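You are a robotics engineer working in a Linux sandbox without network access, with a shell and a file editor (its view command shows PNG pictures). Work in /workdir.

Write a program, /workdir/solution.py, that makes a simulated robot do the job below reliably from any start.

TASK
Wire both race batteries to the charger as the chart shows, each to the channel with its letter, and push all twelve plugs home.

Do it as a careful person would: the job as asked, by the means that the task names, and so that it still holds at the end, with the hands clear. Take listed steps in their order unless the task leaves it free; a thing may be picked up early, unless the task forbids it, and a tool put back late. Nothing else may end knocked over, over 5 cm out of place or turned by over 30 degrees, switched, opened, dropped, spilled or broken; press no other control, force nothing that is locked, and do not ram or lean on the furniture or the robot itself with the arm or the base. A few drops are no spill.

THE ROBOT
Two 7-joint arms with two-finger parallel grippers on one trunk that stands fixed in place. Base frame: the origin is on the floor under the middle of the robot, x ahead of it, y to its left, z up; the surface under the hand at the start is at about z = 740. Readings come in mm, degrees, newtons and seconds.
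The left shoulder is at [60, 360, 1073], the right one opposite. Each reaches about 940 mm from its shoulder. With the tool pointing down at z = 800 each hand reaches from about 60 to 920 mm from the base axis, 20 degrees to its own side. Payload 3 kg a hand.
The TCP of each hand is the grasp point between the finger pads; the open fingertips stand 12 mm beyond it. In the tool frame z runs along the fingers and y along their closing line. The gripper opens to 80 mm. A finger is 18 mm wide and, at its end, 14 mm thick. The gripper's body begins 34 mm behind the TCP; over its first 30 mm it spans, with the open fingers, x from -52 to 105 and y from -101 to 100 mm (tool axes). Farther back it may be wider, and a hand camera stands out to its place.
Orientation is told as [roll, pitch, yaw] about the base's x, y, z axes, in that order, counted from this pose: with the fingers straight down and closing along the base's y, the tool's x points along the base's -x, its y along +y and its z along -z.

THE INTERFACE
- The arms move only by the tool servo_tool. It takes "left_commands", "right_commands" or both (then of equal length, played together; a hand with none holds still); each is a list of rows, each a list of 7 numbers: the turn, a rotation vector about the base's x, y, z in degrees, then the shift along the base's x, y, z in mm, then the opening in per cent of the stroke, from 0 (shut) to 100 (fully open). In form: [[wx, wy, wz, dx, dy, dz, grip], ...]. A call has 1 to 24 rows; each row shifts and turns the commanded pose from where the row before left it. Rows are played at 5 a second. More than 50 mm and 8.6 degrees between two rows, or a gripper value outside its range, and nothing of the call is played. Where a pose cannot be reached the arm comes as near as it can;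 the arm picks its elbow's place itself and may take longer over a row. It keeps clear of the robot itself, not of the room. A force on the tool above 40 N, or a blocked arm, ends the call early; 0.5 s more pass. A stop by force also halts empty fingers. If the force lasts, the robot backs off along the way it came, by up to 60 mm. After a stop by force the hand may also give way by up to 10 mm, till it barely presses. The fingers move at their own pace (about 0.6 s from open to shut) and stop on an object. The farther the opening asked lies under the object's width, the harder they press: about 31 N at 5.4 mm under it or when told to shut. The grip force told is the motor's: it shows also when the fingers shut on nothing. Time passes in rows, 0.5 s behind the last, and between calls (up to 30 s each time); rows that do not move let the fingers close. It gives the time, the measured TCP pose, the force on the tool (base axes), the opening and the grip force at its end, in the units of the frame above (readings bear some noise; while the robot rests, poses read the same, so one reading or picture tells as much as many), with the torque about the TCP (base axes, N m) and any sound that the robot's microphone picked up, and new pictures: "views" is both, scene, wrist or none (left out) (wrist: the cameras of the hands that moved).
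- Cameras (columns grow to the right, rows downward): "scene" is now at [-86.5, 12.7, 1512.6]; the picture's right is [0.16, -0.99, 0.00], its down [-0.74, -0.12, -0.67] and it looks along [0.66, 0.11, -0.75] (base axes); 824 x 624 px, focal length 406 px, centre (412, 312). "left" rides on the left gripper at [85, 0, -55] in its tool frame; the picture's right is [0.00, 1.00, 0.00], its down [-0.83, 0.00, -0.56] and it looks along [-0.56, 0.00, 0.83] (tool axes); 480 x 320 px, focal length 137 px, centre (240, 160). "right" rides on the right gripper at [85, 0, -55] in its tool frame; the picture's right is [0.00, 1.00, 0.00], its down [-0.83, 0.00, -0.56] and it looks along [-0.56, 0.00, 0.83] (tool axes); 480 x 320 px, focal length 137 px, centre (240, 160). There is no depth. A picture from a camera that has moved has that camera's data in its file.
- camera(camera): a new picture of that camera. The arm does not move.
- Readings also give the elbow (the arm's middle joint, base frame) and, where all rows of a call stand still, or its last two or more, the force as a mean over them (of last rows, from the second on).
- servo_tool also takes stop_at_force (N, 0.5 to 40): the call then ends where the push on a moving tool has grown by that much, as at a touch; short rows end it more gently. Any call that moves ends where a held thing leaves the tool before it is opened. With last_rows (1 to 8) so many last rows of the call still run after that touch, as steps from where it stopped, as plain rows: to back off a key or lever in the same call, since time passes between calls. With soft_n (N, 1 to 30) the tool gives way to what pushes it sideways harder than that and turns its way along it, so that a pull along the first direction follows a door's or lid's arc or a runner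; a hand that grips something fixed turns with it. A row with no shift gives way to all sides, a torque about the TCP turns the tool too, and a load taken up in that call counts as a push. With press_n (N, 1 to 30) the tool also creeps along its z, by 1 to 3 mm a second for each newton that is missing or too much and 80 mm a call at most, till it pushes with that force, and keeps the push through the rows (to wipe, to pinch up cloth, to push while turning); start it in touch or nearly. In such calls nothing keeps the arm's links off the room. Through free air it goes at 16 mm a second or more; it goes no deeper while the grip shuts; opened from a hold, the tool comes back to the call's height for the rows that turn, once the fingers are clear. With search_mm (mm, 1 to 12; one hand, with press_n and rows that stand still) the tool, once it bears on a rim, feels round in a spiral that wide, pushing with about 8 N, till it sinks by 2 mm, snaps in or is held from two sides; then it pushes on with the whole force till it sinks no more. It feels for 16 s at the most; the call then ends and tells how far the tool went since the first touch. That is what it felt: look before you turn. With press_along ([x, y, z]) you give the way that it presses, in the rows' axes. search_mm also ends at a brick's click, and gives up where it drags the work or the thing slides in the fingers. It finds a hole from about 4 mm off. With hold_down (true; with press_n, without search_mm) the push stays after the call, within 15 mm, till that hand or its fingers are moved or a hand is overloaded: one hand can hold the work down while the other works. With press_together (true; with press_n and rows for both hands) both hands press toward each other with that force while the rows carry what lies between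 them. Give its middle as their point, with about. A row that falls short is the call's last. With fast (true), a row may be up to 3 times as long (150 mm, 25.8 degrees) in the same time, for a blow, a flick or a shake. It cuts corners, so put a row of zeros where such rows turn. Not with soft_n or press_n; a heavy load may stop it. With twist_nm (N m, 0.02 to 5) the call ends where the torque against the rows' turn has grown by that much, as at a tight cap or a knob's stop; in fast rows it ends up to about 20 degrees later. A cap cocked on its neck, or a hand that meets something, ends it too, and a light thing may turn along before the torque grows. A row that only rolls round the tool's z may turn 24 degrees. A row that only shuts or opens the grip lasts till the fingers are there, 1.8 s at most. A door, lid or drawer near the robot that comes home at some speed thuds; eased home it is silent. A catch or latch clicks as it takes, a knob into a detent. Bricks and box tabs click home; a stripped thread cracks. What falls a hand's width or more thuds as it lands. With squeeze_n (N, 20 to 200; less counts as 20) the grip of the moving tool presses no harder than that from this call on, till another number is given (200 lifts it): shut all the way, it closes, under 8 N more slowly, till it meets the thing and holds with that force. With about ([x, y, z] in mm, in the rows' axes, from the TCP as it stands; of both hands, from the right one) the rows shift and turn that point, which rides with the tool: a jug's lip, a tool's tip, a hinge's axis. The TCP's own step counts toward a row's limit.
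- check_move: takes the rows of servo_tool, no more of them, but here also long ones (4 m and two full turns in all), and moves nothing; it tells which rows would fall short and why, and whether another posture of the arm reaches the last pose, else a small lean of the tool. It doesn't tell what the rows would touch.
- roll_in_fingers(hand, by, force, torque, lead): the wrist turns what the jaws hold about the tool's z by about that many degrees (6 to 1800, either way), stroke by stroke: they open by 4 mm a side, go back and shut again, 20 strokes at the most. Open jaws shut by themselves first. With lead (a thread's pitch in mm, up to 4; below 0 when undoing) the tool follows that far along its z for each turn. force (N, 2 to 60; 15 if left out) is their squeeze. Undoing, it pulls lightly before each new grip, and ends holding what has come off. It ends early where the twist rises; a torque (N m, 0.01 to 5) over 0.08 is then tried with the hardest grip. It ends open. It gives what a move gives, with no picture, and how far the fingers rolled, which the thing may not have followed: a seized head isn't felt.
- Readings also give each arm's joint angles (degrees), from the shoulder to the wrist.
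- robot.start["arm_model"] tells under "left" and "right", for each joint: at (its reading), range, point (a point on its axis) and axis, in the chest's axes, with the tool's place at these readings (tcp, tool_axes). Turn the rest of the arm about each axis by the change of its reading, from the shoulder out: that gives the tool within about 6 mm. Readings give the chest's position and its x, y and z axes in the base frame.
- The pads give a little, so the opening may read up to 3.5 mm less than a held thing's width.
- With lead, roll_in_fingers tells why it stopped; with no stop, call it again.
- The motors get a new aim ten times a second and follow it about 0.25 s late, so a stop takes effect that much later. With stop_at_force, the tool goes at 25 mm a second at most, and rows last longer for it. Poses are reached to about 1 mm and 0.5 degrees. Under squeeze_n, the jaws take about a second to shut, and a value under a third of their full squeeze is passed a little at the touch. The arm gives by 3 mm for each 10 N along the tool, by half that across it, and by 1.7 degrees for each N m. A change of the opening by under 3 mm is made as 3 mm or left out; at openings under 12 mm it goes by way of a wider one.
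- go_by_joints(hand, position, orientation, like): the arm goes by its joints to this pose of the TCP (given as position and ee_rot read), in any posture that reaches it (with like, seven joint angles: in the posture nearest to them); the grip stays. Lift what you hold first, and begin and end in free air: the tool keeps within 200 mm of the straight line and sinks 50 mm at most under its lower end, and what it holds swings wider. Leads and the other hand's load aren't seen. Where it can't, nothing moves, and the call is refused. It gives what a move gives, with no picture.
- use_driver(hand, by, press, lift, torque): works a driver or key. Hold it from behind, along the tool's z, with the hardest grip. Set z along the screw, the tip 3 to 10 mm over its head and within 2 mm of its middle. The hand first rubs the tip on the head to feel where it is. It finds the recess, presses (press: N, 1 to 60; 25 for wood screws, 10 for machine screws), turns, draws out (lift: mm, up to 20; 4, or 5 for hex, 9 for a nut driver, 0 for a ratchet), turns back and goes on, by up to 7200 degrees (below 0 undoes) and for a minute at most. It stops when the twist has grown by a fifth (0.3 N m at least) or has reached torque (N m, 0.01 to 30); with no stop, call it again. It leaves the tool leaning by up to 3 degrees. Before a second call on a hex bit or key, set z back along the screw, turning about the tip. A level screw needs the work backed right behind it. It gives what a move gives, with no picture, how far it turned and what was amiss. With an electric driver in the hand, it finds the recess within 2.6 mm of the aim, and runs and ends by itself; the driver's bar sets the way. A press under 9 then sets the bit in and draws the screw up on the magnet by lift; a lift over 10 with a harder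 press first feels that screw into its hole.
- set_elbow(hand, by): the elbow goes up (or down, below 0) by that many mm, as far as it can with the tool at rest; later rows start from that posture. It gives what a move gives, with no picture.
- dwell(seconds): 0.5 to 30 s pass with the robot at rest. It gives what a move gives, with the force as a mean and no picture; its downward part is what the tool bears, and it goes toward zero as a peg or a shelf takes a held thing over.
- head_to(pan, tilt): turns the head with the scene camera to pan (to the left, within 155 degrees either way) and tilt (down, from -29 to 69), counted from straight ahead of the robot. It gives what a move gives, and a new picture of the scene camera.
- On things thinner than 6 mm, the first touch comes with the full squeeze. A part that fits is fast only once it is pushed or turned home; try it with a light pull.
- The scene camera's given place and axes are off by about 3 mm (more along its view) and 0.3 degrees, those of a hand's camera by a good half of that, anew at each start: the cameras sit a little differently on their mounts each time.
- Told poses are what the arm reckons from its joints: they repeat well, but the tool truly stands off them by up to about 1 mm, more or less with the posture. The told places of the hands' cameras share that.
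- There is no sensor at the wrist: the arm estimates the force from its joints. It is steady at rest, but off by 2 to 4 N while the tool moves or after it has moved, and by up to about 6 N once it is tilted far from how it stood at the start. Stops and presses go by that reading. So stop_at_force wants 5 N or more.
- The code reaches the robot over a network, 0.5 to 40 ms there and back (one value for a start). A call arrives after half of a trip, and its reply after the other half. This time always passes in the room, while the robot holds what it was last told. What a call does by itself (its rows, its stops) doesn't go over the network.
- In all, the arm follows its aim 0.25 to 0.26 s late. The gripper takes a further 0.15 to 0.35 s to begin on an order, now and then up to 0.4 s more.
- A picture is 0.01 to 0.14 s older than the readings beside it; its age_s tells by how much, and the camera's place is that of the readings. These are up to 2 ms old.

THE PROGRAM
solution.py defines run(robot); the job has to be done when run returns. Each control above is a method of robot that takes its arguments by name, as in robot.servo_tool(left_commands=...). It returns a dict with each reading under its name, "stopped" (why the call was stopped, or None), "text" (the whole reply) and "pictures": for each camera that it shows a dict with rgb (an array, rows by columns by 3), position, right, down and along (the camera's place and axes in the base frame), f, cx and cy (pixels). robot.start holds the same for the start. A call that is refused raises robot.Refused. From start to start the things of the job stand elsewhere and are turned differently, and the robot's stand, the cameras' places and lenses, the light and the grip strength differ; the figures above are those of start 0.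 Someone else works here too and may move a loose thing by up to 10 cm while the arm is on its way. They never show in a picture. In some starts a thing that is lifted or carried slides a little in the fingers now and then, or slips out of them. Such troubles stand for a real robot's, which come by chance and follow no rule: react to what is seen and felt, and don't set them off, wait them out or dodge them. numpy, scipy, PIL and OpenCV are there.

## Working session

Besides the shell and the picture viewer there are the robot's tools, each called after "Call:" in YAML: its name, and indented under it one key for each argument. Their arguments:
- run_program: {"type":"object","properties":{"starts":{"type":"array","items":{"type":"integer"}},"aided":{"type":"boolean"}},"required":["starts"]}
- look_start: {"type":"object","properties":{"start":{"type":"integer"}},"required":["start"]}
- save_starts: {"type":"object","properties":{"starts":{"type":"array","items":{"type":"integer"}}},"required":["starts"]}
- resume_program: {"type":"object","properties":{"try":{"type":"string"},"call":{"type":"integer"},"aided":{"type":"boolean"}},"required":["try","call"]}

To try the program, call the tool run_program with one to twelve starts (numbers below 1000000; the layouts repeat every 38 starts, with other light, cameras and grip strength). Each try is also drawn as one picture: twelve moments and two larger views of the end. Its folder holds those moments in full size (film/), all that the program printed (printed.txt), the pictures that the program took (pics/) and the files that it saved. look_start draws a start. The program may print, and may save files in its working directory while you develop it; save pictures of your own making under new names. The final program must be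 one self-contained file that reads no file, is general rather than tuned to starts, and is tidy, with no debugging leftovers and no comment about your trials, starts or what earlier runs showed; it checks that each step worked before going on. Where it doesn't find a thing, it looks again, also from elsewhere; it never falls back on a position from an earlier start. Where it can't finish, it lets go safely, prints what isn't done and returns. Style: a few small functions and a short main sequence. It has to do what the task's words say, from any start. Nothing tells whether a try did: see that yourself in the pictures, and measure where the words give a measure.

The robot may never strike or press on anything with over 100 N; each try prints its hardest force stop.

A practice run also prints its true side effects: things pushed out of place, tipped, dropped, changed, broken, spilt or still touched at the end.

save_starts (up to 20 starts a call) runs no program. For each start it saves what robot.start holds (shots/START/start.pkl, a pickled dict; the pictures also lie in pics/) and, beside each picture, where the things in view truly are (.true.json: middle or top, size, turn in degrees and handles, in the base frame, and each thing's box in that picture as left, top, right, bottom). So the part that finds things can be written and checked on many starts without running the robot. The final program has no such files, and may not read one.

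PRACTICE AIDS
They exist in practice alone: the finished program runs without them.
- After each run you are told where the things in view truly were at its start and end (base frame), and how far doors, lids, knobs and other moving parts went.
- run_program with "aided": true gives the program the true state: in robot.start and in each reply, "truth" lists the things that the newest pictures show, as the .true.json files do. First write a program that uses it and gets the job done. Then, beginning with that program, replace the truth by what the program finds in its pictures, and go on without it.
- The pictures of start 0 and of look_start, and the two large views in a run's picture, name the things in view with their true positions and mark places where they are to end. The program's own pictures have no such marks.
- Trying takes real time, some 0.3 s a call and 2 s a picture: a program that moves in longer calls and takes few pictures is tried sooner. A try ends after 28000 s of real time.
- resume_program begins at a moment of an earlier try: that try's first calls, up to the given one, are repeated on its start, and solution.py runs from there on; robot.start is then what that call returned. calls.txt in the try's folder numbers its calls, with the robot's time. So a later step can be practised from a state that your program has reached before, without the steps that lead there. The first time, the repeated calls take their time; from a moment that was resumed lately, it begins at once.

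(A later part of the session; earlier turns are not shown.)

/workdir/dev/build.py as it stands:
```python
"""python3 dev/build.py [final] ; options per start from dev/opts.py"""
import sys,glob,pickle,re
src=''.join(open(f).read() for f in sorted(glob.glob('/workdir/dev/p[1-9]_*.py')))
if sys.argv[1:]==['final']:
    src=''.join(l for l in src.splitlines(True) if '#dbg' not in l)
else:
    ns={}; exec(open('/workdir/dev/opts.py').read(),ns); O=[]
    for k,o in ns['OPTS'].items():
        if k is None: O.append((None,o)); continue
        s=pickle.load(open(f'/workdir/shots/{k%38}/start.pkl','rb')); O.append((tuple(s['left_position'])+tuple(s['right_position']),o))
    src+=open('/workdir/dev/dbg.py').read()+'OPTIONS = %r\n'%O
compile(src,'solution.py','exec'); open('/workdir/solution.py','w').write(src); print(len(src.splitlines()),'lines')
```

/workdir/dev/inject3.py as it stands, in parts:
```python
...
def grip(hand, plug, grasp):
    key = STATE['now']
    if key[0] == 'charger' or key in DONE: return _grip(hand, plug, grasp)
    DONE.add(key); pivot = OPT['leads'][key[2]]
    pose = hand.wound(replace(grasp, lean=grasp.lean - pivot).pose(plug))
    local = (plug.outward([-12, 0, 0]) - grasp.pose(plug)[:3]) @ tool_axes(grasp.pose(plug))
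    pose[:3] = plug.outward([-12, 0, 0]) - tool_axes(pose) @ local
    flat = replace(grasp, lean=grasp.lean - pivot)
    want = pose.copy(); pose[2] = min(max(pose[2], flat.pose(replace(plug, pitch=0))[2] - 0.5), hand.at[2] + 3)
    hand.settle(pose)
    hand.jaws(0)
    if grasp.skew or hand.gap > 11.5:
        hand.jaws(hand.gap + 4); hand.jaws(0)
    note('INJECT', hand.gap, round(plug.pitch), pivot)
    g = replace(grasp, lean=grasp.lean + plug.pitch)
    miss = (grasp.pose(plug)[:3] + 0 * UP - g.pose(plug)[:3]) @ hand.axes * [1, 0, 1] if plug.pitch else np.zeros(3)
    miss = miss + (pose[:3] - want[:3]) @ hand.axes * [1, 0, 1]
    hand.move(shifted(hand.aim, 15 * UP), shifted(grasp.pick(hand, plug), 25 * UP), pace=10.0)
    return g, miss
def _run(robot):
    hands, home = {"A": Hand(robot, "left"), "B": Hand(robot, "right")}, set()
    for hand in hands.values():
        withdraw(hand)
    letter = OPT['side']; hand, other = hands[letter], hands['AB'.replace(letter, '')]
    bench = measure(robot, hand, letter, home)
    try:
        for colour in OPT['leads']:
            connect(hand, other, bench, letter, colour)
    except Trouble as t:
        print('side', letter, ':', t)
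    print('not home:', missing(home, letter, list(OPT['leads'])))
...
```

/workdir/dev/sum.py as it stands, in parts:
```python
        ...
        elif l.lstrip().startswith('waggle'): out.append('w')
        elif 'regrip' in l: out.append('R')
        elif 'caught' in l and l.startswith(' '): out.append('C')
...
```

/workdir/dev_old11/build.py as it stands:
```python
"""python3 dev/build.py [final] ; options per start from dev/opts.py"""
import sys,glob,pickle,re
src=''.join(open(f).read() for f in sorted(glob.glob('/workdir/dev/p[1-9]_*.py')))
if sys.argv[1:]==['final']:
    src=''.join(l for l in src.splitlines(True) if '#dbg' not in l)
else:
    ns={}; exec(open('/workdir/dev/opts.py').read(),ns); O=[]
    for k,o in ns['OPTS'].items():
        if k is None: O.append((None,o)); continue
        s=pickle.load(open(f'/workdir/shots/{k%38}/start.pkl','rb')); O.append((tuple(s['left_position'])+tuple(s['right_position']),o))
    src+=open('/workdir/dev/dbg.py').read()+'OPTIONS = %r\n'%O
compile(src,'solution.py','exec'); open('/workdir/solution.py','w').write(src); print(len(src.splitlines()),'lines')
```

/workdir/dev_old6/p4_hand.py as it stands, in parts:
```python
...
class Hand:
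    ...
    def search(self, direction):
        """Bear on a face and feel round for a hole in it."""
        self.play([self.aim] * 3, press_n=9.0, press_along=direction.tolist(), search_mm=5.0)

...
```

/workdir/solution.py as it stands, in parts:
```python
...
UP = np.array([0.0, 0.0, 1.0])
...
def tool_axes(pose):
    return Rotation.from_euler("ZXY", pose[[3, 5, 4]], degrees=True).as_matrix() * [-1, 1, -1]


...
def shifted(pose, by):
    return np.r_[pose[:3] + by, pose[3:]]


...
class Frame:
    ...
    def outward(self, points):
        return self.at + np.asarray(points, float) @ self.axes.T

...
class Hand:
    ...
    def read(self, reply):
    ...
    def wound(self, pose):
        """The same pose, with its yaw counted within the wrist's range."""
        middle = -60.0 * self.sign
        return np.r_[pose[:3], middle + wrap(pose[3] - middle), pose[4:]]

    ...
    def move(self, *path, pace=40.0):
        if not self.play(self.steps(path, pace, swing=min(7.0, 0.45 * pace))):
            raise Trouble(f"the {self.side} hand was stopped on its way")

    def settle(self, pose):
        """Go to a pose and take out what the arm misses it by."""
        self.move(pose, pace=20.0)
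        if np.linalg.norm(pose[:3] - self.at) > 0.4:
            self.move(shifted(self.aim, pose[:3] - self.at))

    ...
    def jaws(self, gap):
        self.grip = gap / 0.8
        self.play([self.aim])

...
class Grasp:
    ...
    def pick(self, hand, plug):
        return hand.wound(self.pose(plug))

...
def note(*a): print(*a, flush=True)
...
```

```bash
cd /workdir; python3 - <<'E'
s=open('dev/inject3.py').read()
a=s.index("    pose = hand.wound(replace(grasp"); b=s.index("def _run")
s=s[:a]+'''    flat = replace(plug, pitch=0); nominal = grasp.pick(hand, flat); other = replace(grasp, lean=grasp.lean - pivot)
    pose = other.pick(hand, flat)
    local = (flat.outward([-12, 0, 0]) - nominal[:3]) @ tool_axes(nominal)
    pose[:3] = flat.outward([-12, 0, 0]) - tool_axes(pose) @ local
    lift = max(other.pose(flat)[2] - 0.5 - pose[2], 0)
    hand.settle(shifted(pose, lift * UP))
    hand.jaws(0)
    if grasp.skew or hand.gap > 11.5:
        hand.jaws(hand.gap + 4); hand.jaws(0)
    note('INJECT', hand.gap, round(plug.pitch), pivot)
    g = replace(grasp, lean=grasp.lean + plug.pitch)
    miss = (nominal[:3] + lift * UP - g.pose(plug)[:3]) @ tool_axes(nominal) * [1, 0, 1]
    hand.move(shifted(hand.aim, 15 * UP), shifted(nominal, 25 * UP), pace=10.0)
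    return g, miss
'''+s[b:]
open('dev/inject3.py','w').write(s)
s=open('dev/sum.py').read()
s=s.replace("        elif 'regrip' in l","        elif 'rocked' in l: out.append('r')\n        elif 'regrip' in l").replace("        elif re.search(r'pushed \\S+ False',l): out.append('-')","        elif re.search(r'pushed \\S+ False',l): out.append('-K' if 'keeled' in l else '-')")
open('dev/sum.py','w').write(s)
E
cat > dev/opts.py <<'E'
def o(side,**leads): return dict(side=side,leads=leads)
OPTS={1:o('A',black=4,red=6),2:o('B',red=6,black=4),3:o('A',black=7,red=4),4:o('B',red=8,black=6),5:o('A',black=-8,red=8),6:o('B',red=-8,black=-9),
7:o('A',black=5,white=6),8:o('B',red=5,white=8),9:o('A',black=-6,white=13),10:o('B',red=9,white=13),11:o('A',black=9,red=-9),12:o('B',red=4,white=-9)}
E
python3 dev/build.py; cat dev/inject3.py >> solution.py; python3 -c "compile(open('solution.py').read(),'s','exec')"; grep -n "_run" solution.py
```

```text
1509 lines
1489:_run = run
1495:    _run(Spy(robot))
1533:def _run(robot):
```

Call:
run_program:
  starts: [1,2,3,4,5,6,7,8,9,10,11,12]
  aided: true

```text
start 1: the program ran to its end; ended at 359 s after 332 calls; force stops 0; side effects: none; picture: runs/048_start1/film.png
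truly, at the start (base frame, mm): red lead middle [588.0, 271.0, 752.0]; red plug middle [569.0, 177.0, 754.0], turned -179.0 degrees; red plug middle [611.0, 178.0, 754.0], turned -179.0 degrees; white lead middle [686.0, 272.0, 752.0]; white plug middle [667.0, 181.0, 754.0], turned -179.0 degrees; white plug middle [709.0, 182.0, 754.0], turned -179.0 degrees; black lead middle [784.0, 274.0, 752.0]; black plug middle [765.0, 180.0, 754.0], turned -179.0 degrees; black plug middle [807.0, 180.0, 754.0], turned -179.0 degrees; black lead middle [597.0, -345.0, 752.0]; black plug middle [574.0, -252.0, 754.0], turned 1.0 degrees; black plug middle [616.0, -251.0, 754.0], turned 1.0 degrees; red lead middle [695.0, -344.0, 752.0]; red plug middle [672.0, -251.0, 754.0], turned 1.0 degrees; red plug middle [714.0, -250.0, 754.0], turned 1.0 degrees; white lead middle [792.0, -343.0, 752.0]
truly, at the end (base frame, mm): red lead middle [596.0, 24.0, 797.0]; red plug middle [705.0, 56.0, 781.0], turned -89.0 degrees; red plug middle [597.0, 60.0, 784.0], turned -1.0 degrees; white lead middle [686.0, 273.0, 752.0]; black lead middle [624.0, -39.0, 793.0]; black plug middle [705.0, 24.0, 781.0], turned -89.0 degrees; black plug middle [598.0, -4.0, 784.0], turned 0.0 degrees; black lead middle [597.0, -345.0, 752.0]; black plug middle [574.0, -252.0, 754.0], turned 0.0 degrees; black plug middle [616.0, -251.0, 754.0], turned 1.0 degrees; red lead middle [695.0, -344.0, 752.0]; red plug middle [672.0, -251.0, 754.0], turned 1.0 degrees; red plug middle [714.0, -250.0, 754.0], turned 1.0 degrees; white lead middle [792.0, -343.0, 752.0]; white plug middle [770.0, -252.0, 754.0], turned 0.0 degrees; white plug middle [812.0, -252.0, 754.0], turned 1.0 degrees
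] [-4.2  2.  24. ] 
   after 9.5 24 False False
   regrip 327.0 9.5 24
     step [0.2 0.6 9.1] [-2.2  0.2  2.7] 
     step [0.3 0.7 8.4] [-3.6  0.5  7.3] 
     step [0.3 0.7 7.9] [-4.1  0.3  9.1] 
     step [0.2 1.1 7.4] [-6.1  1.9 12.7] 
     step [0.3 0.8 6.9] [-3.5  0.8 13.9] 
     step [-0.2  0.3  2.6] [-2.7  0.5 10.3] 
   pushed 336.5 True [-0.2  0.3  2.6] 11.2 
     step [-0.2  0.3  2.6] [-3.5  1.1 12.9] 
     step [-0.2  0.3  2.6] [-5.1  1.9 17.9] 
     step [-0.2  0.3  2.6] [-5.6  1.8 19.9] 
     step [-0.1  0.3  2.6] [-6.7  2.2 22.7] 
   bottom 11.4 11.4 23
   regrip 339.3 11.4 23
     step [-0.2  0.1  3. ] [-3.2  0.4  5.2] 
     step [-0.2  0.1  3. ] [-3.9  0.5  7.2] 
     step [-0.2  0.2  2.9] [-5.4  1.3 12.2] 
     step [-0.1  0.2  2.9] [-6.3  1.6 14.7] 
     step [-0.   0.1  2.9] [-7.5  1.9 19.4] 
     step [-0.1 -0.   2.8] [-5.9  1.6 21.1] 
     step [-0.  -0.1  2.7] [-5.8  0.4 21.1] 
     step [-0.1 -0.1  2.7] [-4.4  1.2 25.3] 
   bottom 11.0 11.3 25 False
not home: []

start 2: the program ran to its end; ended at 417 s after 383 calls; force stops 0; side effects: none; picture: runs/048_start2/film.png
truly, at the start (base frame, mm): red lead middle [589.0, 257.0, 752.0]; red plug middle [568.0, 163.0, 754.0], turned 180.0 degrees; red plug middle [610.0, 163.0, 754.0], turned 180.0 degrees; white lead middle [687.0, 257.0, 752.0]; white plug middle [666.0, 166.0, 754.0], turned 180.0 degrees; white plug middle [708.0, 166.0, 754.0], turned 180.0 degrees; black lead middle [785.0, 256.0, 752.0]; black plug middle [764.0, 163.0, 754.0], turned 180.0 degrees; black plug middle [806.0, 163.0, 754.0], turned 180.0 degrees; black lead middle [588.0, -360.0, 752.0]; black plug middle [567.0, -266.0, 754.0], turned 0.0 degrees; black plug middle [609.0,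 -266.0, 754.0], turned 0.0 degrees; red lead middle [686.0, -360.0, 752.0]; red plug middle [665.0, -266.0, 754.0], turned 0.0 degrees; red plug middle [707.0, -266.0, 754.0], turned 0.0 degrees; white lead middle [784.0, -360.0, 752.0]
truly, at the end (base frame, mm): red lead middle [589.0, 257.0, 752.0]; red plug middle [568.0, 163.0, 754.0], turned -179.0 degrees; red plug middle [610.0, 163.0, 754.0], turned -179.0 degrees; white lead middle [687.0, 256.0, 752.0]; white plug middle [666.0, 166.0, 754.0], turned 180.0 degrees; white plug middle [708.0, 165.0, 754.0], turned 180.0 degrees; black lead middle [785.0, 256.0, 752.0]; black plug middle [764.0, 163.0, 754.0], turned 180.0 degrees; black plug middle [806.0, 163.0, 754.0], turned 180.0 degrees; black lead middle [586.0, -137.0, 791.0]; black plug middle [703.0, -112.0, 781.0], turned -90.0 degrees; black plug middle [595.0, -183.0, 784.0], turned 180.0 degrees; red lead middle [594.0, -62.0, 796.0]; red plug middle [703.0, -79.0, 781.0], turned -90.0 degrees; red plug middle [595.0, -119.0, 784.0], turned -179.0 degrees; white lead middle [784.0, -360.0, 752.0]
tep [1.2 2.8 8.9] [-0.8  0.9 11.9] 
     step [1.1 2.4 7.3] [-0.8  0.5 13.1] 
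     step [1.1 2.3 7. ] [-2.4  0.5 16.2] 
     step [1.2 2.2 6.8] [-2.1  1.8 16.7] 
     step [1.2 2.1 6.8] [-3.8  0.7 23.1] 
   peck 392.0 (2.2, 0) touch 0.0 easy 5.1 depth 7.2 force 23
   rocked 394.6 7.2 9.3 16 False
     step [ 1.6 -0.3  4. ] [-2.6  1.2 12.6] 
     step [ 1.6 -0.4  3.5] [-4.6 -2.8 19.6] 
     step [ 1.2 -0.3 -0.2] [-0.9 -1.3 12.1] 
   after 14.2 12 True False
   pushed 396.7 True [ 1.2 -0.3 -0.2] 11.2 
     step [ 1.2 -0.3 -0.2] [-2.1 -1.3 17. ] 
     step [ 1.2 -0.4 -0.3] [-1.8 -2.1 20.8] 
     step [ 1.2 -0.4 -0.3] [-3.3 -2.4 24. ] 
   bottom 14.2 14.3 24
   regrip 398.8 14.3 24
     step [ 1.4 -0.5  1.3] [-4.   0.8  5.6] 
     step [ 1.4 -0.5  1.2] [-5.1  0.8  8.5] 
     step [ 1.4 -0.6  1.1] [-6.2  0.7 13.7] 
     step [ 1.4 -0.6  1.1] [-3.8  3.8 12. ] 
     step [ 1.4 -0.7  1. ] [-6.4 -1.5 22.8] 
     step [ 1.4 -0.7  1. ] [-6.9 -0.3 25.6] 
   bottom 12.6 13.0 26 False
not home: []

start 3: the program ran to its end; ended at 340 s after 314 calls; force stops 0; side effects: none; picture: runs/048_start3/film.png
truly, at the start (base frame, mm): red lead middle [614.0, 287.0, 752.0]; red plug middle [593.0, 193.0, 754.0], turned -180.0 degrees; red plug middle [635.0, 193.0, 754.0], turned -180.0 degrees; white lead middle [712.0, 287.0, 752.0]; white plug middle [691.0, 196.0, 754.0], turned -180.0 degrees; white plug middle [733.0, 196.0, 754.0], turned -180.0 degrees; black lead middle [810.0, 287.0, 752.0]; black plug middle [789.0, 193.0, 754.0], turned -180.0 degrees; black plug middle [831.0, 193.0, 754.0], turned -180.0 degrees; black lead middle [615.0, -330.0, 752.0]; black plug middle [594.0, -236.0, 754.0], turned 0.0 degrees; black plug middle [636.0, -236.0, 754.0], turned 0.0 degrees; red lead middle [713.0, -330.0, 752.0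]; red plug middle [692.0, -236.0, 754.0], turned 0.0 degrees; red plug middle [734.0, -236.0, 754.0], turned 0.0 degrees; white lead middle [811.0, -329.0, 752.0]
truly, at the end (base frame, mm): red lead middle [620.0, 39.0, 797.0]; red plug middle [729.0, 71.0, 781.0], turned -90.0 degrees; red plug middle [622.0, 75.0, 784.0], turned -1.0 degrees; white lead middle [712.0, 287.0, 752.0]; white plug middle [692.0, 196.0, 754.0], turned -180.0 degrees; black lead middle [649.0, -25.0, 792.0]; black plug middle [728.0, 39.0, 781.0], turned -90.0 degrees; black plug middle [622.0, 11.0, 784.0], turned -1.0 degrees; black lead middle [615.0, -330.0, 752.0]; black plug middle [594.0, -236.0, 754.0], turned 0.0 degrees; black plug middle [636.0, -236.0, 754.0], turned 0.0 degrees; red lead middle [713.0, -330.0, 752.0]; red plug middle [692.0, -236.0, 754.0], turned 0.0 degrees; red plug middle [734.0, -236.0, 754.0], turned 0.0 degrees; white lead middle [811.0, -329.0, 752.0]; white plug middle [790.0, -239.0, 754.0], turned 0.0 degrees
   step [-0.1 -2.4  7.1] [-5.   1.  13.6] 
     step [-0.1 -2.4  6.9] [-5.8  1.7 16.9] 
     step [-0.4 -2.1  6.6] [-4.1  0.5 19.1] 
     step [-0.4 -2.1  6.6] [-5.2  3.7 25.9] 
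   peck 313.6 (2.2, 0) touch -0.1 easy 6.6 depth 7.4 force 26
   rocked 316.2 7.4 14.5 8 True
   after 14.5 8 True False
   pushed 316.2 True [-0.3 -0.2 -0.5] 11.1 
     step [-0.3 -0.2 -0.5] [-0.9  4.9  9.2] 
     step [-0.3 -0.2 -0.6] [-3.1  6.2 14.8] 
     step [-0.3 -0.1 -0.6] [-3.1  5.1 15.4] 
     step [-0.3 -0.1 -0.7] [-2.2  4.9 20.8] 
     step [-0.3  0.1 -0.8] [-3.2  5.2 23. ] 
   bottom 14.5 14.8 23
   regrip 319.9 14.8 23
     step [-0.1  0.8  0.9] [-1.6  3.   3.1] 
     step [0.  0.9 0.8] [-3.   3.5  7.3] 
     step [-0.1  0.9  0.8] [-4.6  4.6 12.9] 
     step [0.  0.9 0.8] [-5.7  4.6 15.1] 
     step [0.  0.9 0.7] [-4.3  4.3 19.5] 
     step [0.  1.  0.7] [-4.9  4.6 23. ] 
     step [0.  1.  0.7] [-5.1  3.6 23.8] 
     step [0.  1.  0.6] [-3.4  4.  26.7] 
   bottom 13.1 13.4 27 False
not home: []

start 4: the program ran to its end; ended at 380 s after 344 calls; force stops 0; side effects: none; picture: runs/048_start4/film.png
truly, at the start (base frame, mm): red lead middle [649.0, 338.0, 752.0]; red plug middle [630.0, 244.0, 754.0], turned -179.0 degrees; red plug middle [672.0, 245.0, 754.0], turned -179.0 degrees; white lead middle [747.0, 340.0, 752.0]; white plug middle [728.0, 249.0, 754.0], turned -179.0 degrees; white plug middle [770.0, 250.0, 754.0], turned -179.0 degrees; black lead middle [845.0, 342.0, 752.0]; black plug middle [826.0, 248.0, 754.0], turned -179.0 degrees; black plug middle [868.0, 249.0, 754.0], turned -179.0 degrees; black lead middle [661.0, -278.0, 752.0]; black plug middle [638.0, -185.0, 754.0], turned 1.0 degrees; black plug middle [680.0, -184.0, 754.0], turned 1.0 degrees; red lead middle [759.0, -276.0, 752.0]; red plug middle [736.0, -183.0, 754.0], turned 1.0 degrees; red plug middle [778.0, -182.0, 754.0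], turned 1.0 degrees; white lead middle [857.0, -274.0, 752.0]
truly, at the end (base frame, mm): red lead middle [649.0, 338.0, 752.0]; red plug middle [630.0, 244.0, 754.0], turned -179.0 degrees; red plug middle [672.0, 245.0, 754.0], turned -179.0 degrees; white lead middle [747.0, 340.0, 752.0]; white plug middle [728.0, 249.0, 754.0], turned -179.0 degrees; white plug middle [770.0, 250.0, 754.0], turned -179.0 degrees; black lead middle [845.0, 342.0, 752.0]; black plug middle [826.0, 248.0, 754.0], turned -179.0 degrees; black plug middle [868.0, 249.0, 754.0], turned -179.0 degrees; black lead middle [655.0, -56.0, 792.0]; black plug middle [770.0, -28.0, 781.0], turned -88.0 degrees; black plug middle [665.0, -102.0, 784.0], turned -179.0 degrees; red lead middle [660.0, 18.0, 795.0]; red plug middle [769.0, 4.0, 781.0], turned -89.0 degrees; red plug middle [663.0, -38.0, 784.0], turned -177.0 degrees; white lead middle [857.0, -274.0, 752.0]
 8.5] [-5.3 -2.2 20.5] 
     step [-0.3  2.   8.3] [-4.8 -1.8 21.7] 
     step [-0.3  1.9  8.1] [-5.8 -4.8 27.3] 
   peck 354.2 (2.2, 0) touch 0.0 easy 4.4 depth 5.9 force 27
   rocked 356.7 5.9 9.1 17 False
     step [-0.1 -0.6  4.5] [-1.5 -4.  20.3] 
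     step [-0.1 -0.7  3.9] [-2.  -2.7 20.8] 
     step [-0.1 -0.7  3.4] [-1.9 -3.2 22.9] 
     step [-0.1 -1.   1.9] [-1.6 -3.7 20.5] 
     step [-0.1 -0.8 -0.5] [-0.1 -4.2 18.2] 
   after 14.5 18 True False
   pushed 360.3 True [-0.1 -0.8 -0.5] 11.0 
     step [-0.1 -0.9 -0.5] [-1.5 -5.1 23.3] 
   bottom 14.5 14.5 23
   regrip 361.1 14.5 23
     step [-0.1 -0.8  1.3] [-0.7 -1.5  3.8] 
     step [-0.1 -0.8  1. ] [-1.9 -1.6  7.2] 
     step [-0.1 -0.9  1. ] [-3.1 -2.3 10.1] 
     step [-0.1 -0.9  1. ] [-6.5 -4.8 17.3] 
     step [-0.1 -0.9  0.9] [-2.2 -2.4 18.1] 
     step [-0.1 -1.   0.9] [-3.1 -1.7 18.5] 
     step [-0.1 -1.   0.9] [-4.5 -1.7 23.1] 
     step [-0.1 -1.   0.9] [-4.8 -2.3 25.5] 
   bottom 12.7 13.1 26 False
not home: []

start 5: the program ran to its end; ended at 486 s after 434 calls; force stops 1, the hardest at 40 N; side effects: none; picture: runs/048_start5/film.png
truly, at the start (base frame, mm): red lead middle [650.0, 284.0, 752.0]; red plug middle [629.0, 191.0, 754.0], turned -180.0 degrees; red plug middle [671.0, 191.0, 754.0], turned 180.0 degrees; white lead middle [748.0, 284.0, 752.0]; white plug middle [727.0, 194.0, 754.0], turned -180.0 degrees; white plug middle [769.0, 194.0, 754.0], turned 180.0 degrees; black lead middle [846.0, 284.0, 752.0]; black plug middle [825.0, 190.0, 754.0], turned -180.0 degrees; black plug middle [867.0, 190.0, 754.0], turned 180.0 degrees; black lead middle [651.0, -332.0, 752.0]; black plug middle [629.0, -238.0, 754.0], turned 0.0 degrees; black plug middle [671.0, -239.0, 754.0], turned 0.0 degrees; red lead middle [748.0, -332.0, 752.0]; red plug middle [727.0, -239.0, 754.0], turned 0.0 degrees; red plug middle [769.0, -239.0, 754.0], turned 0.0 degrees; white lead middle [846.0, -332.0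, 752.0]
truly, at the end (base frame, mm): red lead middle [664.0, 100.0, 776.0]; red plug middle [764.0, 68.0, 781.0], turned -90.0 degrees; red plug middle [744.0, 148.0, 760.0], turned -76.0 degrees; white lead middle [748.0, 286.0, 752.0]; white plug middle [727.0, 196.0, 754.0], turned -179.0 degrees; white plug middle [769.0, 194.0, 754.0], turned -180.0 degrees; black lead middle [684.0, -27.0, 792.0]; black plug middle [764.0, 36.0, 781.0], turned -90.0 degrees; black plug middle [657.0, 9.0, 784.0], turned -1.0 degrees; black lead middle [651.0, -332.0, 752.0]; black plug middle [629.0, -238.0, 754.0], turned 0.0 degrees; black plug middle [672.0, -238.0, 754.0], turned 0.0 degrees; red lead middle [749.0, -332.0, 752.0]; red plug middle [728.0, -238.0, 754.0], turned 0.0 degrees; red plug middle [770.0, -238.0, 754.0], turned 0.0 degrees; white lead middle [846.0, -332.0, 752.0]
17 p23 e(-0 -0 -2)
red plug of battery A: the plug does not lie flat between the fingers
   lettering 0.82 [ 0.5 -0. ]
follow 425.8 6 [0.  0.2 0. ] -0.0
  see#28 425.8 
  see#29 430.3 r 1.06 (-22 185 5) h23 p0 e(-1 -1 -6) | b 0.44 (-54 100 5) h-96 p-0 e(33 67 -30) | w 1.02 (26 219 6) h-89 p0 e(1 1 0) | w 1.02 (-16 218 6) h-89 p0 e(0 -0 0)
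plan ('A', 'A', 'red') (0, False, -8, 15, 0) [ 10. 170.   6.] 7 True
  see#30 439.2 r 0.65 (-21 187 9) h18 p24 e(-0 -0 -2)
   lay down at 45
   lettering 0.85 [ 0.5 -0. ]
follow 459.8 6 [-0.1  0.1  0. ] 0.0
  see#31 459.8 
  see#32 464.4 r 0.82 (0 171 6) h8 p0 e(0 -1 -6) | b 0.44 (-54 101 6) h-97 p-0 e(33 68 -30) | b 0.46 (-54 127 5) h98 p0 e(32 95 -30) | w 0.99 (-17 221 6) h-90 p0 e(-0 1 -0) | w 1.00 (26 218 6) h-90 p0 e(0 0 0)
plan ('A', 'A', 'red') (15, False, 0.0, 0, 0.0) [-86.  96.  25.] 90 False
  see#33 471.8 r 0.67 (-0 172 9) h0 p25 e(-0 0 -2)
red plug of battery A: the plug does not lie flat between the fingers
not home: [('A', 'A', 'red')]

start 6: the program ran to its end; ended at 380 s after 341 calls; force stops 0; side effects: none; picture: runs/048_start6/film.png
truly, at the start (base frame, mm): red lead middle [590.0, 355.0, 752.0]; red plug middle [571.0, 261.0, 754.0], turned -179.0 degrees; red plug middle [613.0, 262.0, 754.0], turned -179.0 degrees; white lead middle [688.0, 357.0, 752.0]; white plug middle [669.0, 266.0, 754.0], turned -179.0 degrees; white plug middle [711.0, 267.0, 754.0], turned -179.0 degrees; black lead middle [786.0, 359.0, 752.0]; black plug middle [767.0, 265.0, 754.0], turned -179.0 degrees; black plug middle [809.0, 265.0, 754.0], turned -179.0 degrees; black lead middle [601.0, -261.0, 752.0]; black plug middle [578.0, -168.0, 754.0], turned 1.0 degrees; black plug middle [620.0, -167.0, 754.0], turned 1.0 degrees; red lead middle [699.0, -259.0, 752.0]; red plug middle [676.0, -166.0, 754.0], turned 1.0 degrees; red plug middle [718.0, -165.0, 754.0], turned 1.0 degrees; white lead middle [797.0, -257.0, 752.0]
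truly, at the end (base frame, mm): red lead middle [590.0, 355.0, 752.0]; red plug middle [571.0, 261.0, 754.0], turned -179.0 degrees; red plug middle [613.0, 262.0, 754.0], turned -179.0 degrees; white lead middle [688.0, 357.0, 752.0]; white plug middle [669.0, 266.0, 754.0], turned -179.0 degrees; white plug middle [711.0, 267.0, 754.0], turned -179.0 degrees; black lead middle [786.0, 359.0, 752.0]; black plug middle [767.0, 265.0, 754.0], turned -180.0 degrees; black plug middle [809.0, 266.0, 754.0], turned -179.0 degrees; black lead middle [595.0, -38.0, 792.0]; black plug middle [710.0, -11.0, 781.0], turned -88.0 degrees; black plug middle [605.0, -85.0, 784.0], turned -179.0 degrees; red lead middle [600.0, 35.0, 794.0]; red plug middle [709.0, 22.0, 781.0], turned -89.0 degrees; red plug middle [603.0, -20.0, 784.0], turned -178.0 degrees; white lead middle [797.0, -257.0, 752.0]
 8.1] [-2.2 -4.8  4.8] 
     step [ 0.9 -3.8  8.1] [-0.9 -4.2  8.1] 
     step [ 1.  -3.8  8. ] [-0.5 -1.7  8.6] 
     step [ 1.  -3.8  8. ] [-2.2 -4.3 14.7] 
     step [ 1.  -3.9  7.6] [-4.1 -7.4 22.7] 
     step [ 1.2 -4.   7.6] [-3.5 -3.9 20.4] 
     step [ 1.3 -4.   7.4] [-3.5 -3.7 24.1] 
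   peck 356.5 (-2.2, 0) touch -1.3 easy 6.0 depth 6.6 force 24
   rocked 359.0 6.6 12.8 8 True
   after 12.8 8 True False
   pushed 359.0 True [ 0.5 -2.4  1.2] 11.1 
     step [ 0.6 -2.5  1.2] [ 0.3  0.2 13.8] 
     step [ 0.6 -2.5  1.2] [ 0.1  0.6 15.6] 
     step [ 0.6 -2.6  1.1] [-0.6  1.2 19.1] 
     step [ 0.6 -2.5  1.1] [-3.6 -1.5 26. ] 
   bottom 12.8 12.9 26
   regrip 362.0 12.9 26
     step [ 1.3 -2.4  2.4] [-0.9 -0.2  6.7] 
     step [ 1.3 -2.4  2.3] [-1.2  0.   8.6] 
     step [ 1.4 -2.4  2.3] [-3.2 -0.6 13.7] 
     step [ 1.4 -2.4  2.3] [-3.1 -0.1 15. ] 
     step [ 1.4 -2.4  2.2] [-5.6 -2.1 22.6] 
     step [ 1.5 -2.3  2.2] [-6.1 -4.3 27.4] 
   bottom 11.6 11.8 27 False
not home: []

start 7: the program ran to its end; ended at 400 s after 350 calls; force stops 0; side effects: none; picture: runs/048_start7/film.png
truly, at the start (base frame, mm): red lead middle [598.0, 373.0, 752.0]; red plug middle [578.0, 279.0, 754.0], turned 180.0 degrees; red plug middle [620.0, 279.0, 754.0], turned 180.0 degrees; white lead middle [697.0, 373.0, 752.0]; white plug middle [676.0, 282.0, 754.0], turned 180.0 degrees; white plug middle [718.0, 282.0, 754.0], turned 180.0 degrees; black lead middle [794.0, 372.0, 752.0]; black plug middle [774.0, 279.0, 754.0], turned 180.0 degrees; black plug middle [816.0, 279.0, 754.0], turned 180.0 degrees; black lead middle [598.0, -244.0, 752.0]; black plug middle [577.0, -150.0, 754.0], turned 0.0 degrees; black plug middle [619.0, -150.0, 754.0], turned 0.0 degrees; red lead middle [696.0, -244.0, 752.0]; red plug middle [675.0, -150.0, 754.0], turned 0.0 degrees; red plug middle [717.0, -150.0, 754.0], turned 0.0 degrees; white lead middle [794.0, -244.0, 752.0]
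truly, at the end (base frame, mm): red lead middle [599.0, 373.0, 752.0]; red plug middle [578.0, 279.0, 754.0], turned 180.0 degrees; red plug middle [620.0, 279.0, 754.0], turned 180.0 degrees; white lead middle [596.0, 108.0, 790.0]; white plug middle [710.0, 93.0, 781.0], turned -93.0 degrees; white plug middle [606.0, 128.0, 787.0], turned -1.0 degrees; black lead middle [631.0, 62.0, 792.0]; black plug middle [713.0, 124.0, 781.0], turned -90.0 degrees; black plug middle [605.0, 97.0, 784.0], turned 1.0 degrees; black lead middle [599.0, -244.0, 752.0]; black plug middle [577.0, -150.0, 754.0], turned 0.0 degrees; black plug middle [619.0, -150.0, 754.0], turned 0.0 degrees; red lead middle [697.0, -244.0, 752.0]; red plug middle [675.0, -150.0, 754.0], turned 0.0 degrees; red plug middle [717.0, -150.0, 754.0], turned 0.0 degrees; white lead middle [794.0, -244.0, 752.0]
 -3.4  7.3] [ 0.4 -1.7  6.3] 
     step [ 0.7 -3.4  7. ] [-3.  -0.6 10.3] 
     step [ 0.6 -3.3  6.7] [-1.6 -0.3 11.3] 
     step [ 0.6 -3.1  5.9] [-5.4  0.7 14.9] 
     step [ 0.5 -3.   5.7] [-3.4 -0.5 16.8] 
     step [ 0.7 -2.8  5.5] [-4.3 -0.5 21. ] 
     step [ 0.7 -2.8  5.4] [-4.4 -0.7 21.6] 
     step [ 0.7 -2.8  5.2] [-5.8  0.2 24.9] 
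   peck 376.7 (2.2, 0) touch -0.7 easy 1.2 depth 2.8 force 25
   rocked 379.2 2.8 7.0 15 True
   after 7.0 15 True False
   pushed 379.2 True [ 0.8 -2.3  1. ] 10.9 
     step [ 0.8 -2.2  0.9] [-3.  -0.4 17.4] 
     step [ 0.9 -2.2  0.8] [-4.3  0.  22.5] 
   bottom 7.0 7.2 22
   regrip 380.7 7.2 22
     step [ 0.9 -2.3  2. ] [-0.5  0.8  5.4] 
     step [ 0.9 -2.3  1.9] [-1.6  1.   9.9] 
     step [ 0.9 -2.2  1.8] [-2.5  1.5 13.7] 
     step [ 1.  -2.2  1.7] [-3.9  1.4 17.6] 
     step [ 1.  -2.1  1.6] [-4.9  1.8 20.9] 
     step [ 1.  -2.1  1.5] [-5.6  2.1 23.8] 
     step [ 1.  -2.1  1.5] [-4.1  1.8 25.1] 
   bottom 5.9 6.5 25 False
not home: []

start 8: the program ran to its end; ended at 406 s after 354 calls; force stops 0; side effects: none; picture: runs/048_start8/film.png
truly, at the start (base frame, mm): red lead middle [595.0, 294.0, 752.0]; red plug middle [574.0, 200.0, 754.0], turned 179.0 degrees; red plug middle [616.0, 200.0, 754.0], turned 179.0 degrees; white lead middle [693.0, 293.0, 752.0]; white plug middle [672.0, 202.0, 754.0], turned 179.0 degrees; white plug middle [714.0, 202.0, 754.0], turned 179.0 degrees; black lead middle [791.0, 292.0, 752.0]; black plug middle [770.0, 198.0, 754.0], turned 179.0 degrees; black plug middle [812.0, 198.0, 754.0], turned 179.0 degrees; black lead middle [590.0, -323.0, 752.0]; black plug middle [569.0, -229.0, 754.0], turned -1.0 degrees; black plug middle [612.0, -229.0, 754.0], turned -1.0 degrees; red lead middle [688.0, -324.0, 752.0]; red plug middle [667.0, -230.0, 754.0], turned -1.0 degrees; red plug middle [709.0, -230.0, 754.0], turned -1.0 degrees; white lead middle [786.0, -324.0, 752.0]
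truly, at the end (base frame, mm): red lead middle [595.0, 294.0, 752.0]; red plug middle [574.0, 200.0, 754.0], turned 179.0 degrees; red plug middle [616.0, 200.0, 754.0], turned 179.0 degrees; white lead middle [693.0, 293.0, 752.0]; white plug middle [672.0, 202.0, 754.0], turned 180.0 degrees; white plug middle [714.0, 202.0, 754.0], turned 179.0 degrees; black lead middle [791.0, 292.0, 752.0]; black plug middle [769.0, 198.0, 754.0], turned 179.0 degrees; black plug middle [811.0, 198.0, 754.0], turned 179.0 degrees; black lead middle [590.0, -323.0, 752.0]; black plug middle [570.0, -229.0, 754.0], turned -1.0 degrees; black plug middle [611.0, -229.0, 754.0], turned -1.0 degrees; red lead middle [597.0, -26.0, 795.0]; red plug middle [706.0, -43.0, 781.0], turned -91.0 degrees; red plug middle [598.0, -83.0, 784.0], turned 179.0 degrees; white lead middle [590.0, -100.0, 789.0]
6.9] 
     step [0.3 3.2 5.7] [ 0.2 -1.5  9.6] 
     step [0.3 3.  5.4] [-1.1 -1.4 12.5] 
     step [0.2 2.8 4.9] [-0.9 -1.8 14.4] 
     step [0.3 2.7 4.7] [-1.9 -3.5 19.6] 
     step [0.3 2.9 4.3] [-2.8 -2.3 20.5] 
     step [0.4 2.8 4.1] [-2.9 -2.1 22.5] 
     step [0.5 2.7 3.8] [-4.5 -3.2 25.9] 
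   peck 380.6 (2.2, 0) touch 0.0 easy 2.6 depth 4.2 force 26
   rocked 383.1 4.2 7.0 17 False
     step [ 0.3  0.4 -0.7] [-0.5 -5.  17.3] 
   after 8.7 17 True False
   pushed 383.8 True [ 0.3  0.4 -0.7] 11.2 
     step [ 0.5  0.2 -0.8] [-3.7 -5.6 21. ] 
     step [ 0.4  0.2 -0.9] [-2.8 -5.7 23.4] 
   bottom 8.7 8.9 23
   regrip 385.3 8.9 23
     step [ 0.2 -0.   1. ] [ 2.3 -1.9  4.4] 
     step [ 0.3 -0.   0.8] [-1.6 -2.1  7.8] 
     step [ 0.3 -0.1  0.8] [-0.2 -3.2 12.3] 
     step [ 0.3 -0.1  0.6] [-1.1 -4.2 18.4] 
     step [ 0.3 -0.2  0.5] [-2.3 -6.6 23.3] 
     step [ 0.4 -0.2  0.5] [-2.  -3.4 21.1] 
     step [ 0.5 -0.1  0.5] [-5.  -6.2 28.6] 
   bottom 7.0 7.5 29 False
not home: []

start 9: the program ran to its end; ended at 494 s after 440 calls; force stops 0; side effects: none; picture: runs/048_start9/film.png
truly, at the start (base frame, mm): red lead middle [601.0, 362.0, 752.0]; red plug middle [580.0, 268.0, 754.0], turned 180.0 degrees; red plug middle [622.0, 268.0, 754.0], turned 180.0 degrees; white lead middle [699.0, 362.0, 752.0]; white plug middle [678.0, 271.0, 754.0], turned 180.0 degrees; white plug middle [720.0, 271.0, 754.0], turned 180.0 degrees; black lead middle [797.0, 361.0, 752.0]; black plug middle [776.0, 268.0, 754.0], turned 180.0 degrees; black plug middle [818.0, 268.0, 754.0], turned 180.0 degrees; black lead middle [601.0, -255.0, 752.0]; black plug middle [579.0, -161.0, 754.0], turned 0.0 degrees; black plug middle [621.0, -161.0, 754.0], turned 0.0 degrees; red lead middle [699.0, -255.0, 752.0]; red plug middle [677.0, -161.0, 754.0], turned 0.0 degrees; red plug middle [719.0, -161.0, 754.0], turned 0.0 degrees; white lead middle [796.0, -255.0, 752.0]
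truly, at the end (base frame, mm): red lead middle [601.0, 362.0, 752.0]; red plug middle [580.0, 268.0, 754.0], turned -180.0 degrees; red plug middle [622.0, 268.0, 754.0], turned -180.0 degrees; white lead middle [646.0, 158.0, 776.0]; white plug middle [712.0, 82.0, 781.0], turned -94.0 degrees; white plug middle [724.0, 243.0, 759.0], turned -32.0 degrees; black lead middle [636.0, 50.0, 791.0]; black plug middle [715.0, 113.0, 781.0], turned -90.0 degrees; black plug middle [607.0, 86.0, 784.0], turned -1.0 degrees; black lead middle [601.0, -255.0, 752.0]; black plug middle [580.0, -161.0, 754.0], turned 0.0 degrees; black plug middle [622.0, -161.0, 754.0], turned 0.0 degrees; red lead middle [699.0, -255.0, 752.0]; red plug middle [677.0, -161.0, 754.0], turned 0.0 degrees; red plug middle [719.0, -161.0, 754.0], turned 0.0 degrees; white lead middle [796.0, -255.0, 752.0]
 1.4 24.1] 
   peck 405.2 (-4.4, 0) touch 0.0 easy 2.3 depth 2.4 force 24
   pushed 405.9 False [-0.5  4.7 11.7] 11.0 
  see#24 406.6 
   held: truth-want [ 1. -0.  2.] tilt 15 yaw 0.0
   lay down at 90
white plug of battery A: the plug did not click home
   lettering 0.72 [-0.5  0.5]
follow 426.3 7 [-0.4  0.4  0. ] 0.0
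  see#25 426.3 
  see#26 430.9 r 0.87 (-113 216 5) h-90 p-0 e(-0 1 1) | r 0.90 (-71 216 6) h-90 p-0 e(-0 1 1) | w 0.85 (27 183 6) h83 p0 e(-1 -2 -2)
plan ('A', 'A', 'white') (-15, False, 0, 0, 0) [ 60. 250.   6.] 39 True
  see#27 441.1 w 0.69 (27 183 9) h82 p4 e(-2 -1 1)
   lay down at 45
   lettering 0.70 [0.  0.5]
follow 462.8 7 [-0.3  0.7  0. ] 0.1
  see#28 462.8 
  see#29 467.4 r 0.88 (-113 216 5) h-90 p-1 e(-0 1 1) | r 0.93 (-71 216 6) h-91 p-0 e(-0 1 1) | w 1.07 (30 202 6) h73 p-0 e(-1 -1 -4)
plan ('A', 'A', 'white') (0, False, 0, 0, 0) [ 60. 250.   6.] 39 True
  see#30 477.3 w 0.71 (29 202 9) h69 p15 e(-1 -1 -1)
   lay down at 45
not home: [('A', 'A', 'white')]

start 10: the program ran to its end; ended at 745 s after 697 calls; force stops 0; side effects: none; picture: runs/048_start10/film.png
truly, at the start (base frame, mm): red lead middle [601.0, 366.0, 752.0]; red plug middle [581.0, 272.0, 754.0], turned -179.0 degrees; red plug middle [623.0, 273.0, 754.0], turned -179.0 degrees; white lead middle [699.0, 367.0, 752.0]; white plug middle [679.0, 276.0, 754.0], turned -179.0 degrees; white plug middle [721.0, 277.0, 754.0], turned -179.0 degrees; black lead middle [797.0, 369.0, 752.0]; black plug middle [777.0, 275.0, 754.0], turned -179.0 degrees; black plug middle [819.0, 275.0, 754.0], turned -179.0 degrees; black lead middle [610.0, -250.0, 752.0]; black plug middle [587.0, -157.0, 754.0], turned 1.0 degrees; black plug middle [629.0, -156.0, 754.0], turned 1.0 degrees; red lead middle [708.0, -249.0, 752.0]; red plug middle [685.0, -156.0, 754.0], turned 1.0 degrees; red plug middle [727.0, -155.0, 754.0], turned 1.0 degrees; white lead middle [806.0, -247.0, 752.0]
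truly, at the end (base frame, mm): red lead middle [601.0, 366.0, 752.0]; red plug middle [581.0, 272.0, 754.0], turned -179.0 degrees; red plug middle [624.0, 272.0, 754.0], turned -179.0 degrees; white lead middle [699.0, 367.0, 752.0]; white plug middle [679.0, 276.0, 754.0], turned -179.0 degrees; white plug middle [722.0, 277.0, 754.0], turned -180.0 degrees; black lead middle [797.0, 369.0, 752.0]; black plug middle [778.0, 275.0, 754.0], turned -179.0 degrees; black plug middle [819.0, 275.0, 754.0], turned -179.0 degrees; black lead middle [609.0, -250.0, 752.0]; black plug middle [588.0, -157.0, 754.0], turned 0.0 degrees; black plug middle [621.0, -157.0, 754.0], turned 7.0 degrees; red lead middle [648.0, -43.0, 776.0]; red plug middle [720.0, 31.0, 781.0], turned -89.0 degrees; red plug middle [733.0, -127.0, 759.0], turned -130.0 degrees; white lead middle [619.0, 3.0, 793.0]
0.1 15.6] 
     step [-0.3 -1.9  4.9] [-1.6 -0.6 17.9] 
     step [-0.3 -1.9  4.6] [-0.9  0.3 20.9] 
     step [-0.3 -1.9  4.4] [-2.7 -1.6 21.8] 
     step [-0.3 -2.   4.1] [-1.4  0.2 21.4] 
     step [-0.3 -2.   4. ] [-2.2 -0.3 23.5] 
   peck 720.6 (-1.1, -1.9) touch -0.1 easy 1.6 depth 4.0 force 24
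   rocked 723.1 4.0 8.0 9 True
   after 8.0 9 True False
   pushed 723.1 True [-0.2 -1.5  0. ] 11.4 
     step [-0.2 -1.4  0. ] [-1.   1.2 15.2] 
     step [-0.2 -1.5 -0.1] [-2.7  0.4 20.9] 
     step [-0.2 -1.5 -0.1] [-2.7  4.1 16.1] 
     step [-0.2 -1.5 -0.1] [-3.6 -1.6 28.9] 
   bottom 8.0 8.1 29
   regrip 726.0 8.1 29
     step [-0.1 -2.2  1. ] [-3.2  0.4  3.2] 
     step [-0.1 -2.2  0.8] [-4.   0.1  6.6] 
     step [-0.  -2.2  0.7] [-5.5 -1.  11.7] 
     step [-0.  -2.2  0.6] [-6.8 -1.8 15. ] 
     step [-0.  -2.3  0.6] [-5.  -0.7 18.2] 
     step [-0.  -2.3  0.5] [-5.6 -0.8 20.1] 
     step [ 0.1 -2.2  0.5] [-7.  -2.4 25. ] 
   bottom 7.0 7.5 25 False
not home: [('B', 'B', 'red')]

start 11: the program ran to its end; ended at 457 s after 399 calls; force stops 0; side effects: none; picture: runs/048_start11/film.png
truly, at the start (base frame, mm): red lead middle [593.0, 254.0, 752.0]; red plug middle [574.0, 160.0, 754.0], turned -178.0 degrees; red plug middle [616.0, 161.0, 754.0], turned -179.0 degrees; white lead middle [691.0, 257.0, 752.0]; white plug middle [672.0, 166.0, 754.0], turned -178.0 degrees; white plug middle [714.0, 167.0, 754.0], turned -179.0 degrees; black lead middle [789.0, 260.0, 752.0]; black plug middle [770.0, 165.0, 754.0], turned -178.0 degrees; black plug middle [812.0, 167.0, 754.0], turned -179.0 degrees; black lead middle [609.0, -362.0, 752.0]; black plug middle [586.0, -269.0, 754.0], turned 1.0 degrees; black plug middle [628.0, -267.0, 754.0], turned 2.0 degrees; red lead middle [707.0, -359.0, 752.0]; red plug middle [684.0, -266.0, 754.0], turned 1.0 degrees; red plug middle [726.0, -265.0, 754.0], turned 2.0 degrees; white lead middle [805.0, -356.0, 752.0]
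truly, at the end (base frame, mm): red lead middle [625.0, -7.0, 804.0]; red plug middle [713.0, 41.0, 781.0], turned -88.0 degrees; red plug middle [605.0, 43.0, 784.0], turned 2.0 degrees; white lead middle [691.0, 257.0, 752.0]; black lead middle [614.0, 40.0, 793.0]; black plug middle [712.0, 9.0, 781.0], turned -89.0 degrees; black plug middle [572.0, 137.0, 757.0], turned -125.0 degrees; black lead middle [609.0, -362.0, 752.0]; black plug middle [586.0, -269.0, 754.0], turned 1.0 degrees; black plug middle [628.0, -267.0, 754.0], turned 1.0 degrees; red lead middle [707.0, -359.0, 752.0]; red plug middle [684.0, -266.0, 754.0], turned 2.0 degrees; red plug middle [726.0, -265.0, 754.0], turned 1.0 degrees; white lead middle [805.0, -356.0, 752.0]; white plug middle [782.0, -266.0, 754.0], turned 1.0 degrees; white plug middle [824.0, -265.0, 754.0], turned 1.0 degrees
7] [1.6 2.1 4.7] 
     step [0.4 1.9 7.6] [ 0.5  4.5 10.3] 
     step [0.5 2.  7.6] [-1.2  4.8 15.6] 
     step [0.6 2.  7.5] [-1.7  5.  17.5] 
     step [0.7 2.1 7.4] [-1.9  3.7 19.7] 
     step [0.8 2.1 7.2] [-2.3  4.  22. ] 
     step [1.  2.  7.1] [-3.   4.3 24.3] 
   peck 432.3 (0, 0) touch 0.0 easy 6.4 depth 6.9 force 24
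   rocked 434.9 6.9 13.2 9 True
   after 13.2 9 True False
   pushed 434.9 True [0.9 0.6 0.8] 11.1 
     step [0.9 0.7 0.8] [ 0.3 -0.7 11.4] 
     step [1.  0.7 0.8] [-1.1 -0.3 16.1] 
     step [1.  0.8 0.8] [-2.   0.3 18.8] 
     step [1.  0.8 0.7] [-3.7  1.1 24.4] 
   bottom 13.2 13.3 24
   regrip 437.7 13.3 24
     step [0.9 1.5 1.9] [-1.9  1.2  4.2] 
     step [0.9 1.5 1.8] [-3.   1.7  8.9] 
     step [1.  1.5 1.7] [-4.   2.3 11.9] 
     step [1.  1.5 1.7] [-5.3  2.8 16.6] 
     step [1.1 1.5 1.7] [-6.3  3.4 19.8] 
     step [1.1 1.4 1.6] [-5.4  3.4 23.7] 
     step [1.1 1.4 1.6] [-5.4  2.1 25.8] 
   bottom 12.1 12.4 26 False
not home: [('A', 'A', 'black')]

start 12: the program ran to its end; ended at 395 s after 346 calls; force stops 1, the hardest at 40 N; side effects: none; picture: runs/048_start12/film.png
truly, at the start (base frame, mm): red lead middle [607.0, 337.0, 752.0]; red plug middle [584.0, 244.0, 754.0], turned 179.0 degrees; red plug middle [626.0, 243.0, 754.0], turned 179.0 degrees; white lead middle [705.0, 336.0, 752.0]; white plug middle [683.0, 246.0, 754.0], turned 179.0 degrees; white plug middle [724.0, 245.0, 754.0], turned 179.0 degrees; black lead middle [803.0, 334.0, 752.0]; black plug middle [780.0, 241.0, 754.0], turned 179.0 degrees; black plug middle [822.0, 240.0, 754.0], turned 179.0 degrees; black lead middle [597.0, -279.0, 752.0]; black plug middle [577.0, -185.0, 754.0], turned -1.0 degrees; black plug middle [619.0, -186.0, 754.0], turned -1.0 degrees; red lead middle [695.0, -280.0, 752.0]; red plug middle [675.0, -186.0, 754.0], turned -1.0 degrees; red plug middle [717.0, -187.0, 754.0], turned -1.0 degrees; white lead middle [793.0, -282.0, 752.0]
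truly, at the end (base frame, mm): red lead middle [607.0, 337.0, 752.0]; red plug middle [585.0, 244.0, 754.0], turned 179.0 degrees; red plug middle [627.0, 243.0, 754.0], turned 179.0 degrees; white lead middle [705.0, 336.0, 752.0]; white plug middle [683.0, 246.0, 754.0], turned 179.0 degrees; white plug middle [725.0, 245.0, 754.0], turned 179.0 degrees; black lead middle [803.0, 334.0, 752.0]; black plug middle [780.0, 241.0, 754.0], turned 179.0 degrees; black plug middle [822.0, 240.0, 754.0], turned 179.0 degrees; black lead middle [597.0, -279.0, 752.0]; black plug middle [578.0, -185.0, 754.0], turned -1.0 degrees; black plug middle [620.0, -185.0, 754.0], turned -1.0 degrees; red lead middle [606.0, 17.0, 795.0]; red plug middle [714.0, 0.0, 781.0], turned -91.0 degrees; red plug middle [607.0, -39.0, 784.0], turned -179.0 degrees; white lead middle [598.0, -54.0, 790.0]
0.2 -1.4  6.4] 
     step [0.7 0.4 8.3] [ 0.2 -1.   8.9] 
     step [0.9 0.3 7.4] [-1.  -1.6 10.8] 
     step [0.8 0.3 6.9] [-1.   0.  12.5] 
     step [0.9 0.5 6.5] [-1.8 -1.7 14.1] 
     step [1.  0.5 6.1] [-2.8 -2.  16.4] 
     step [ 0.4 -0.1  2.2] [-1.5 -1.6 12.2] 
   peck 371.8 (0, 0) touch -1.0 easy 1.0 depth 5.8 force 12
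   pushed 371.8 True [ 0.4 -0.1  2.2] 10.8 
     step [ 0.4 -0.2  2.1] [-3.5 -3.3 16.3] 
     step [ 0.6 -0.2  2. ] [-3.6 -3.5 20.1] 
     step [ 0.5 -0.2  1.9] [-2.8 -3.7 22.3] 
   bottom 5.8 6.1 22
   regrip 374.0 6.1 22
     step [ 0.8 -0.4  2.2] [-0.7 -1.4  5.1] 
     step [ 0.8 -0.4  2.2] [-1.5 -1.7  7.2] 
     step [ 0.9 -0.5  2. ] [-3.3 -2.8 12.8] 
     step [ 0.9 -0.5  2. ] [-3.5 -2.4 13.9] 
     step [ 1.  -0.6  1.9] [-5.2 -3.9 20.3] 
     step [ 0.9 -0.6  1.8] [-2.2 -1.1 20.8] 
     step [ 0.8 -0.3  1.6] [-5.4 -2.4 22.4] 
     step [ 0.7 -0.3  1.4] [-2.5  2.8 18.9] 
     step [ 1.  -0.2  0.6] [-3.3 -2.1 27.2] 
   bottom 5.8 7.4 27 False
not home: []
```

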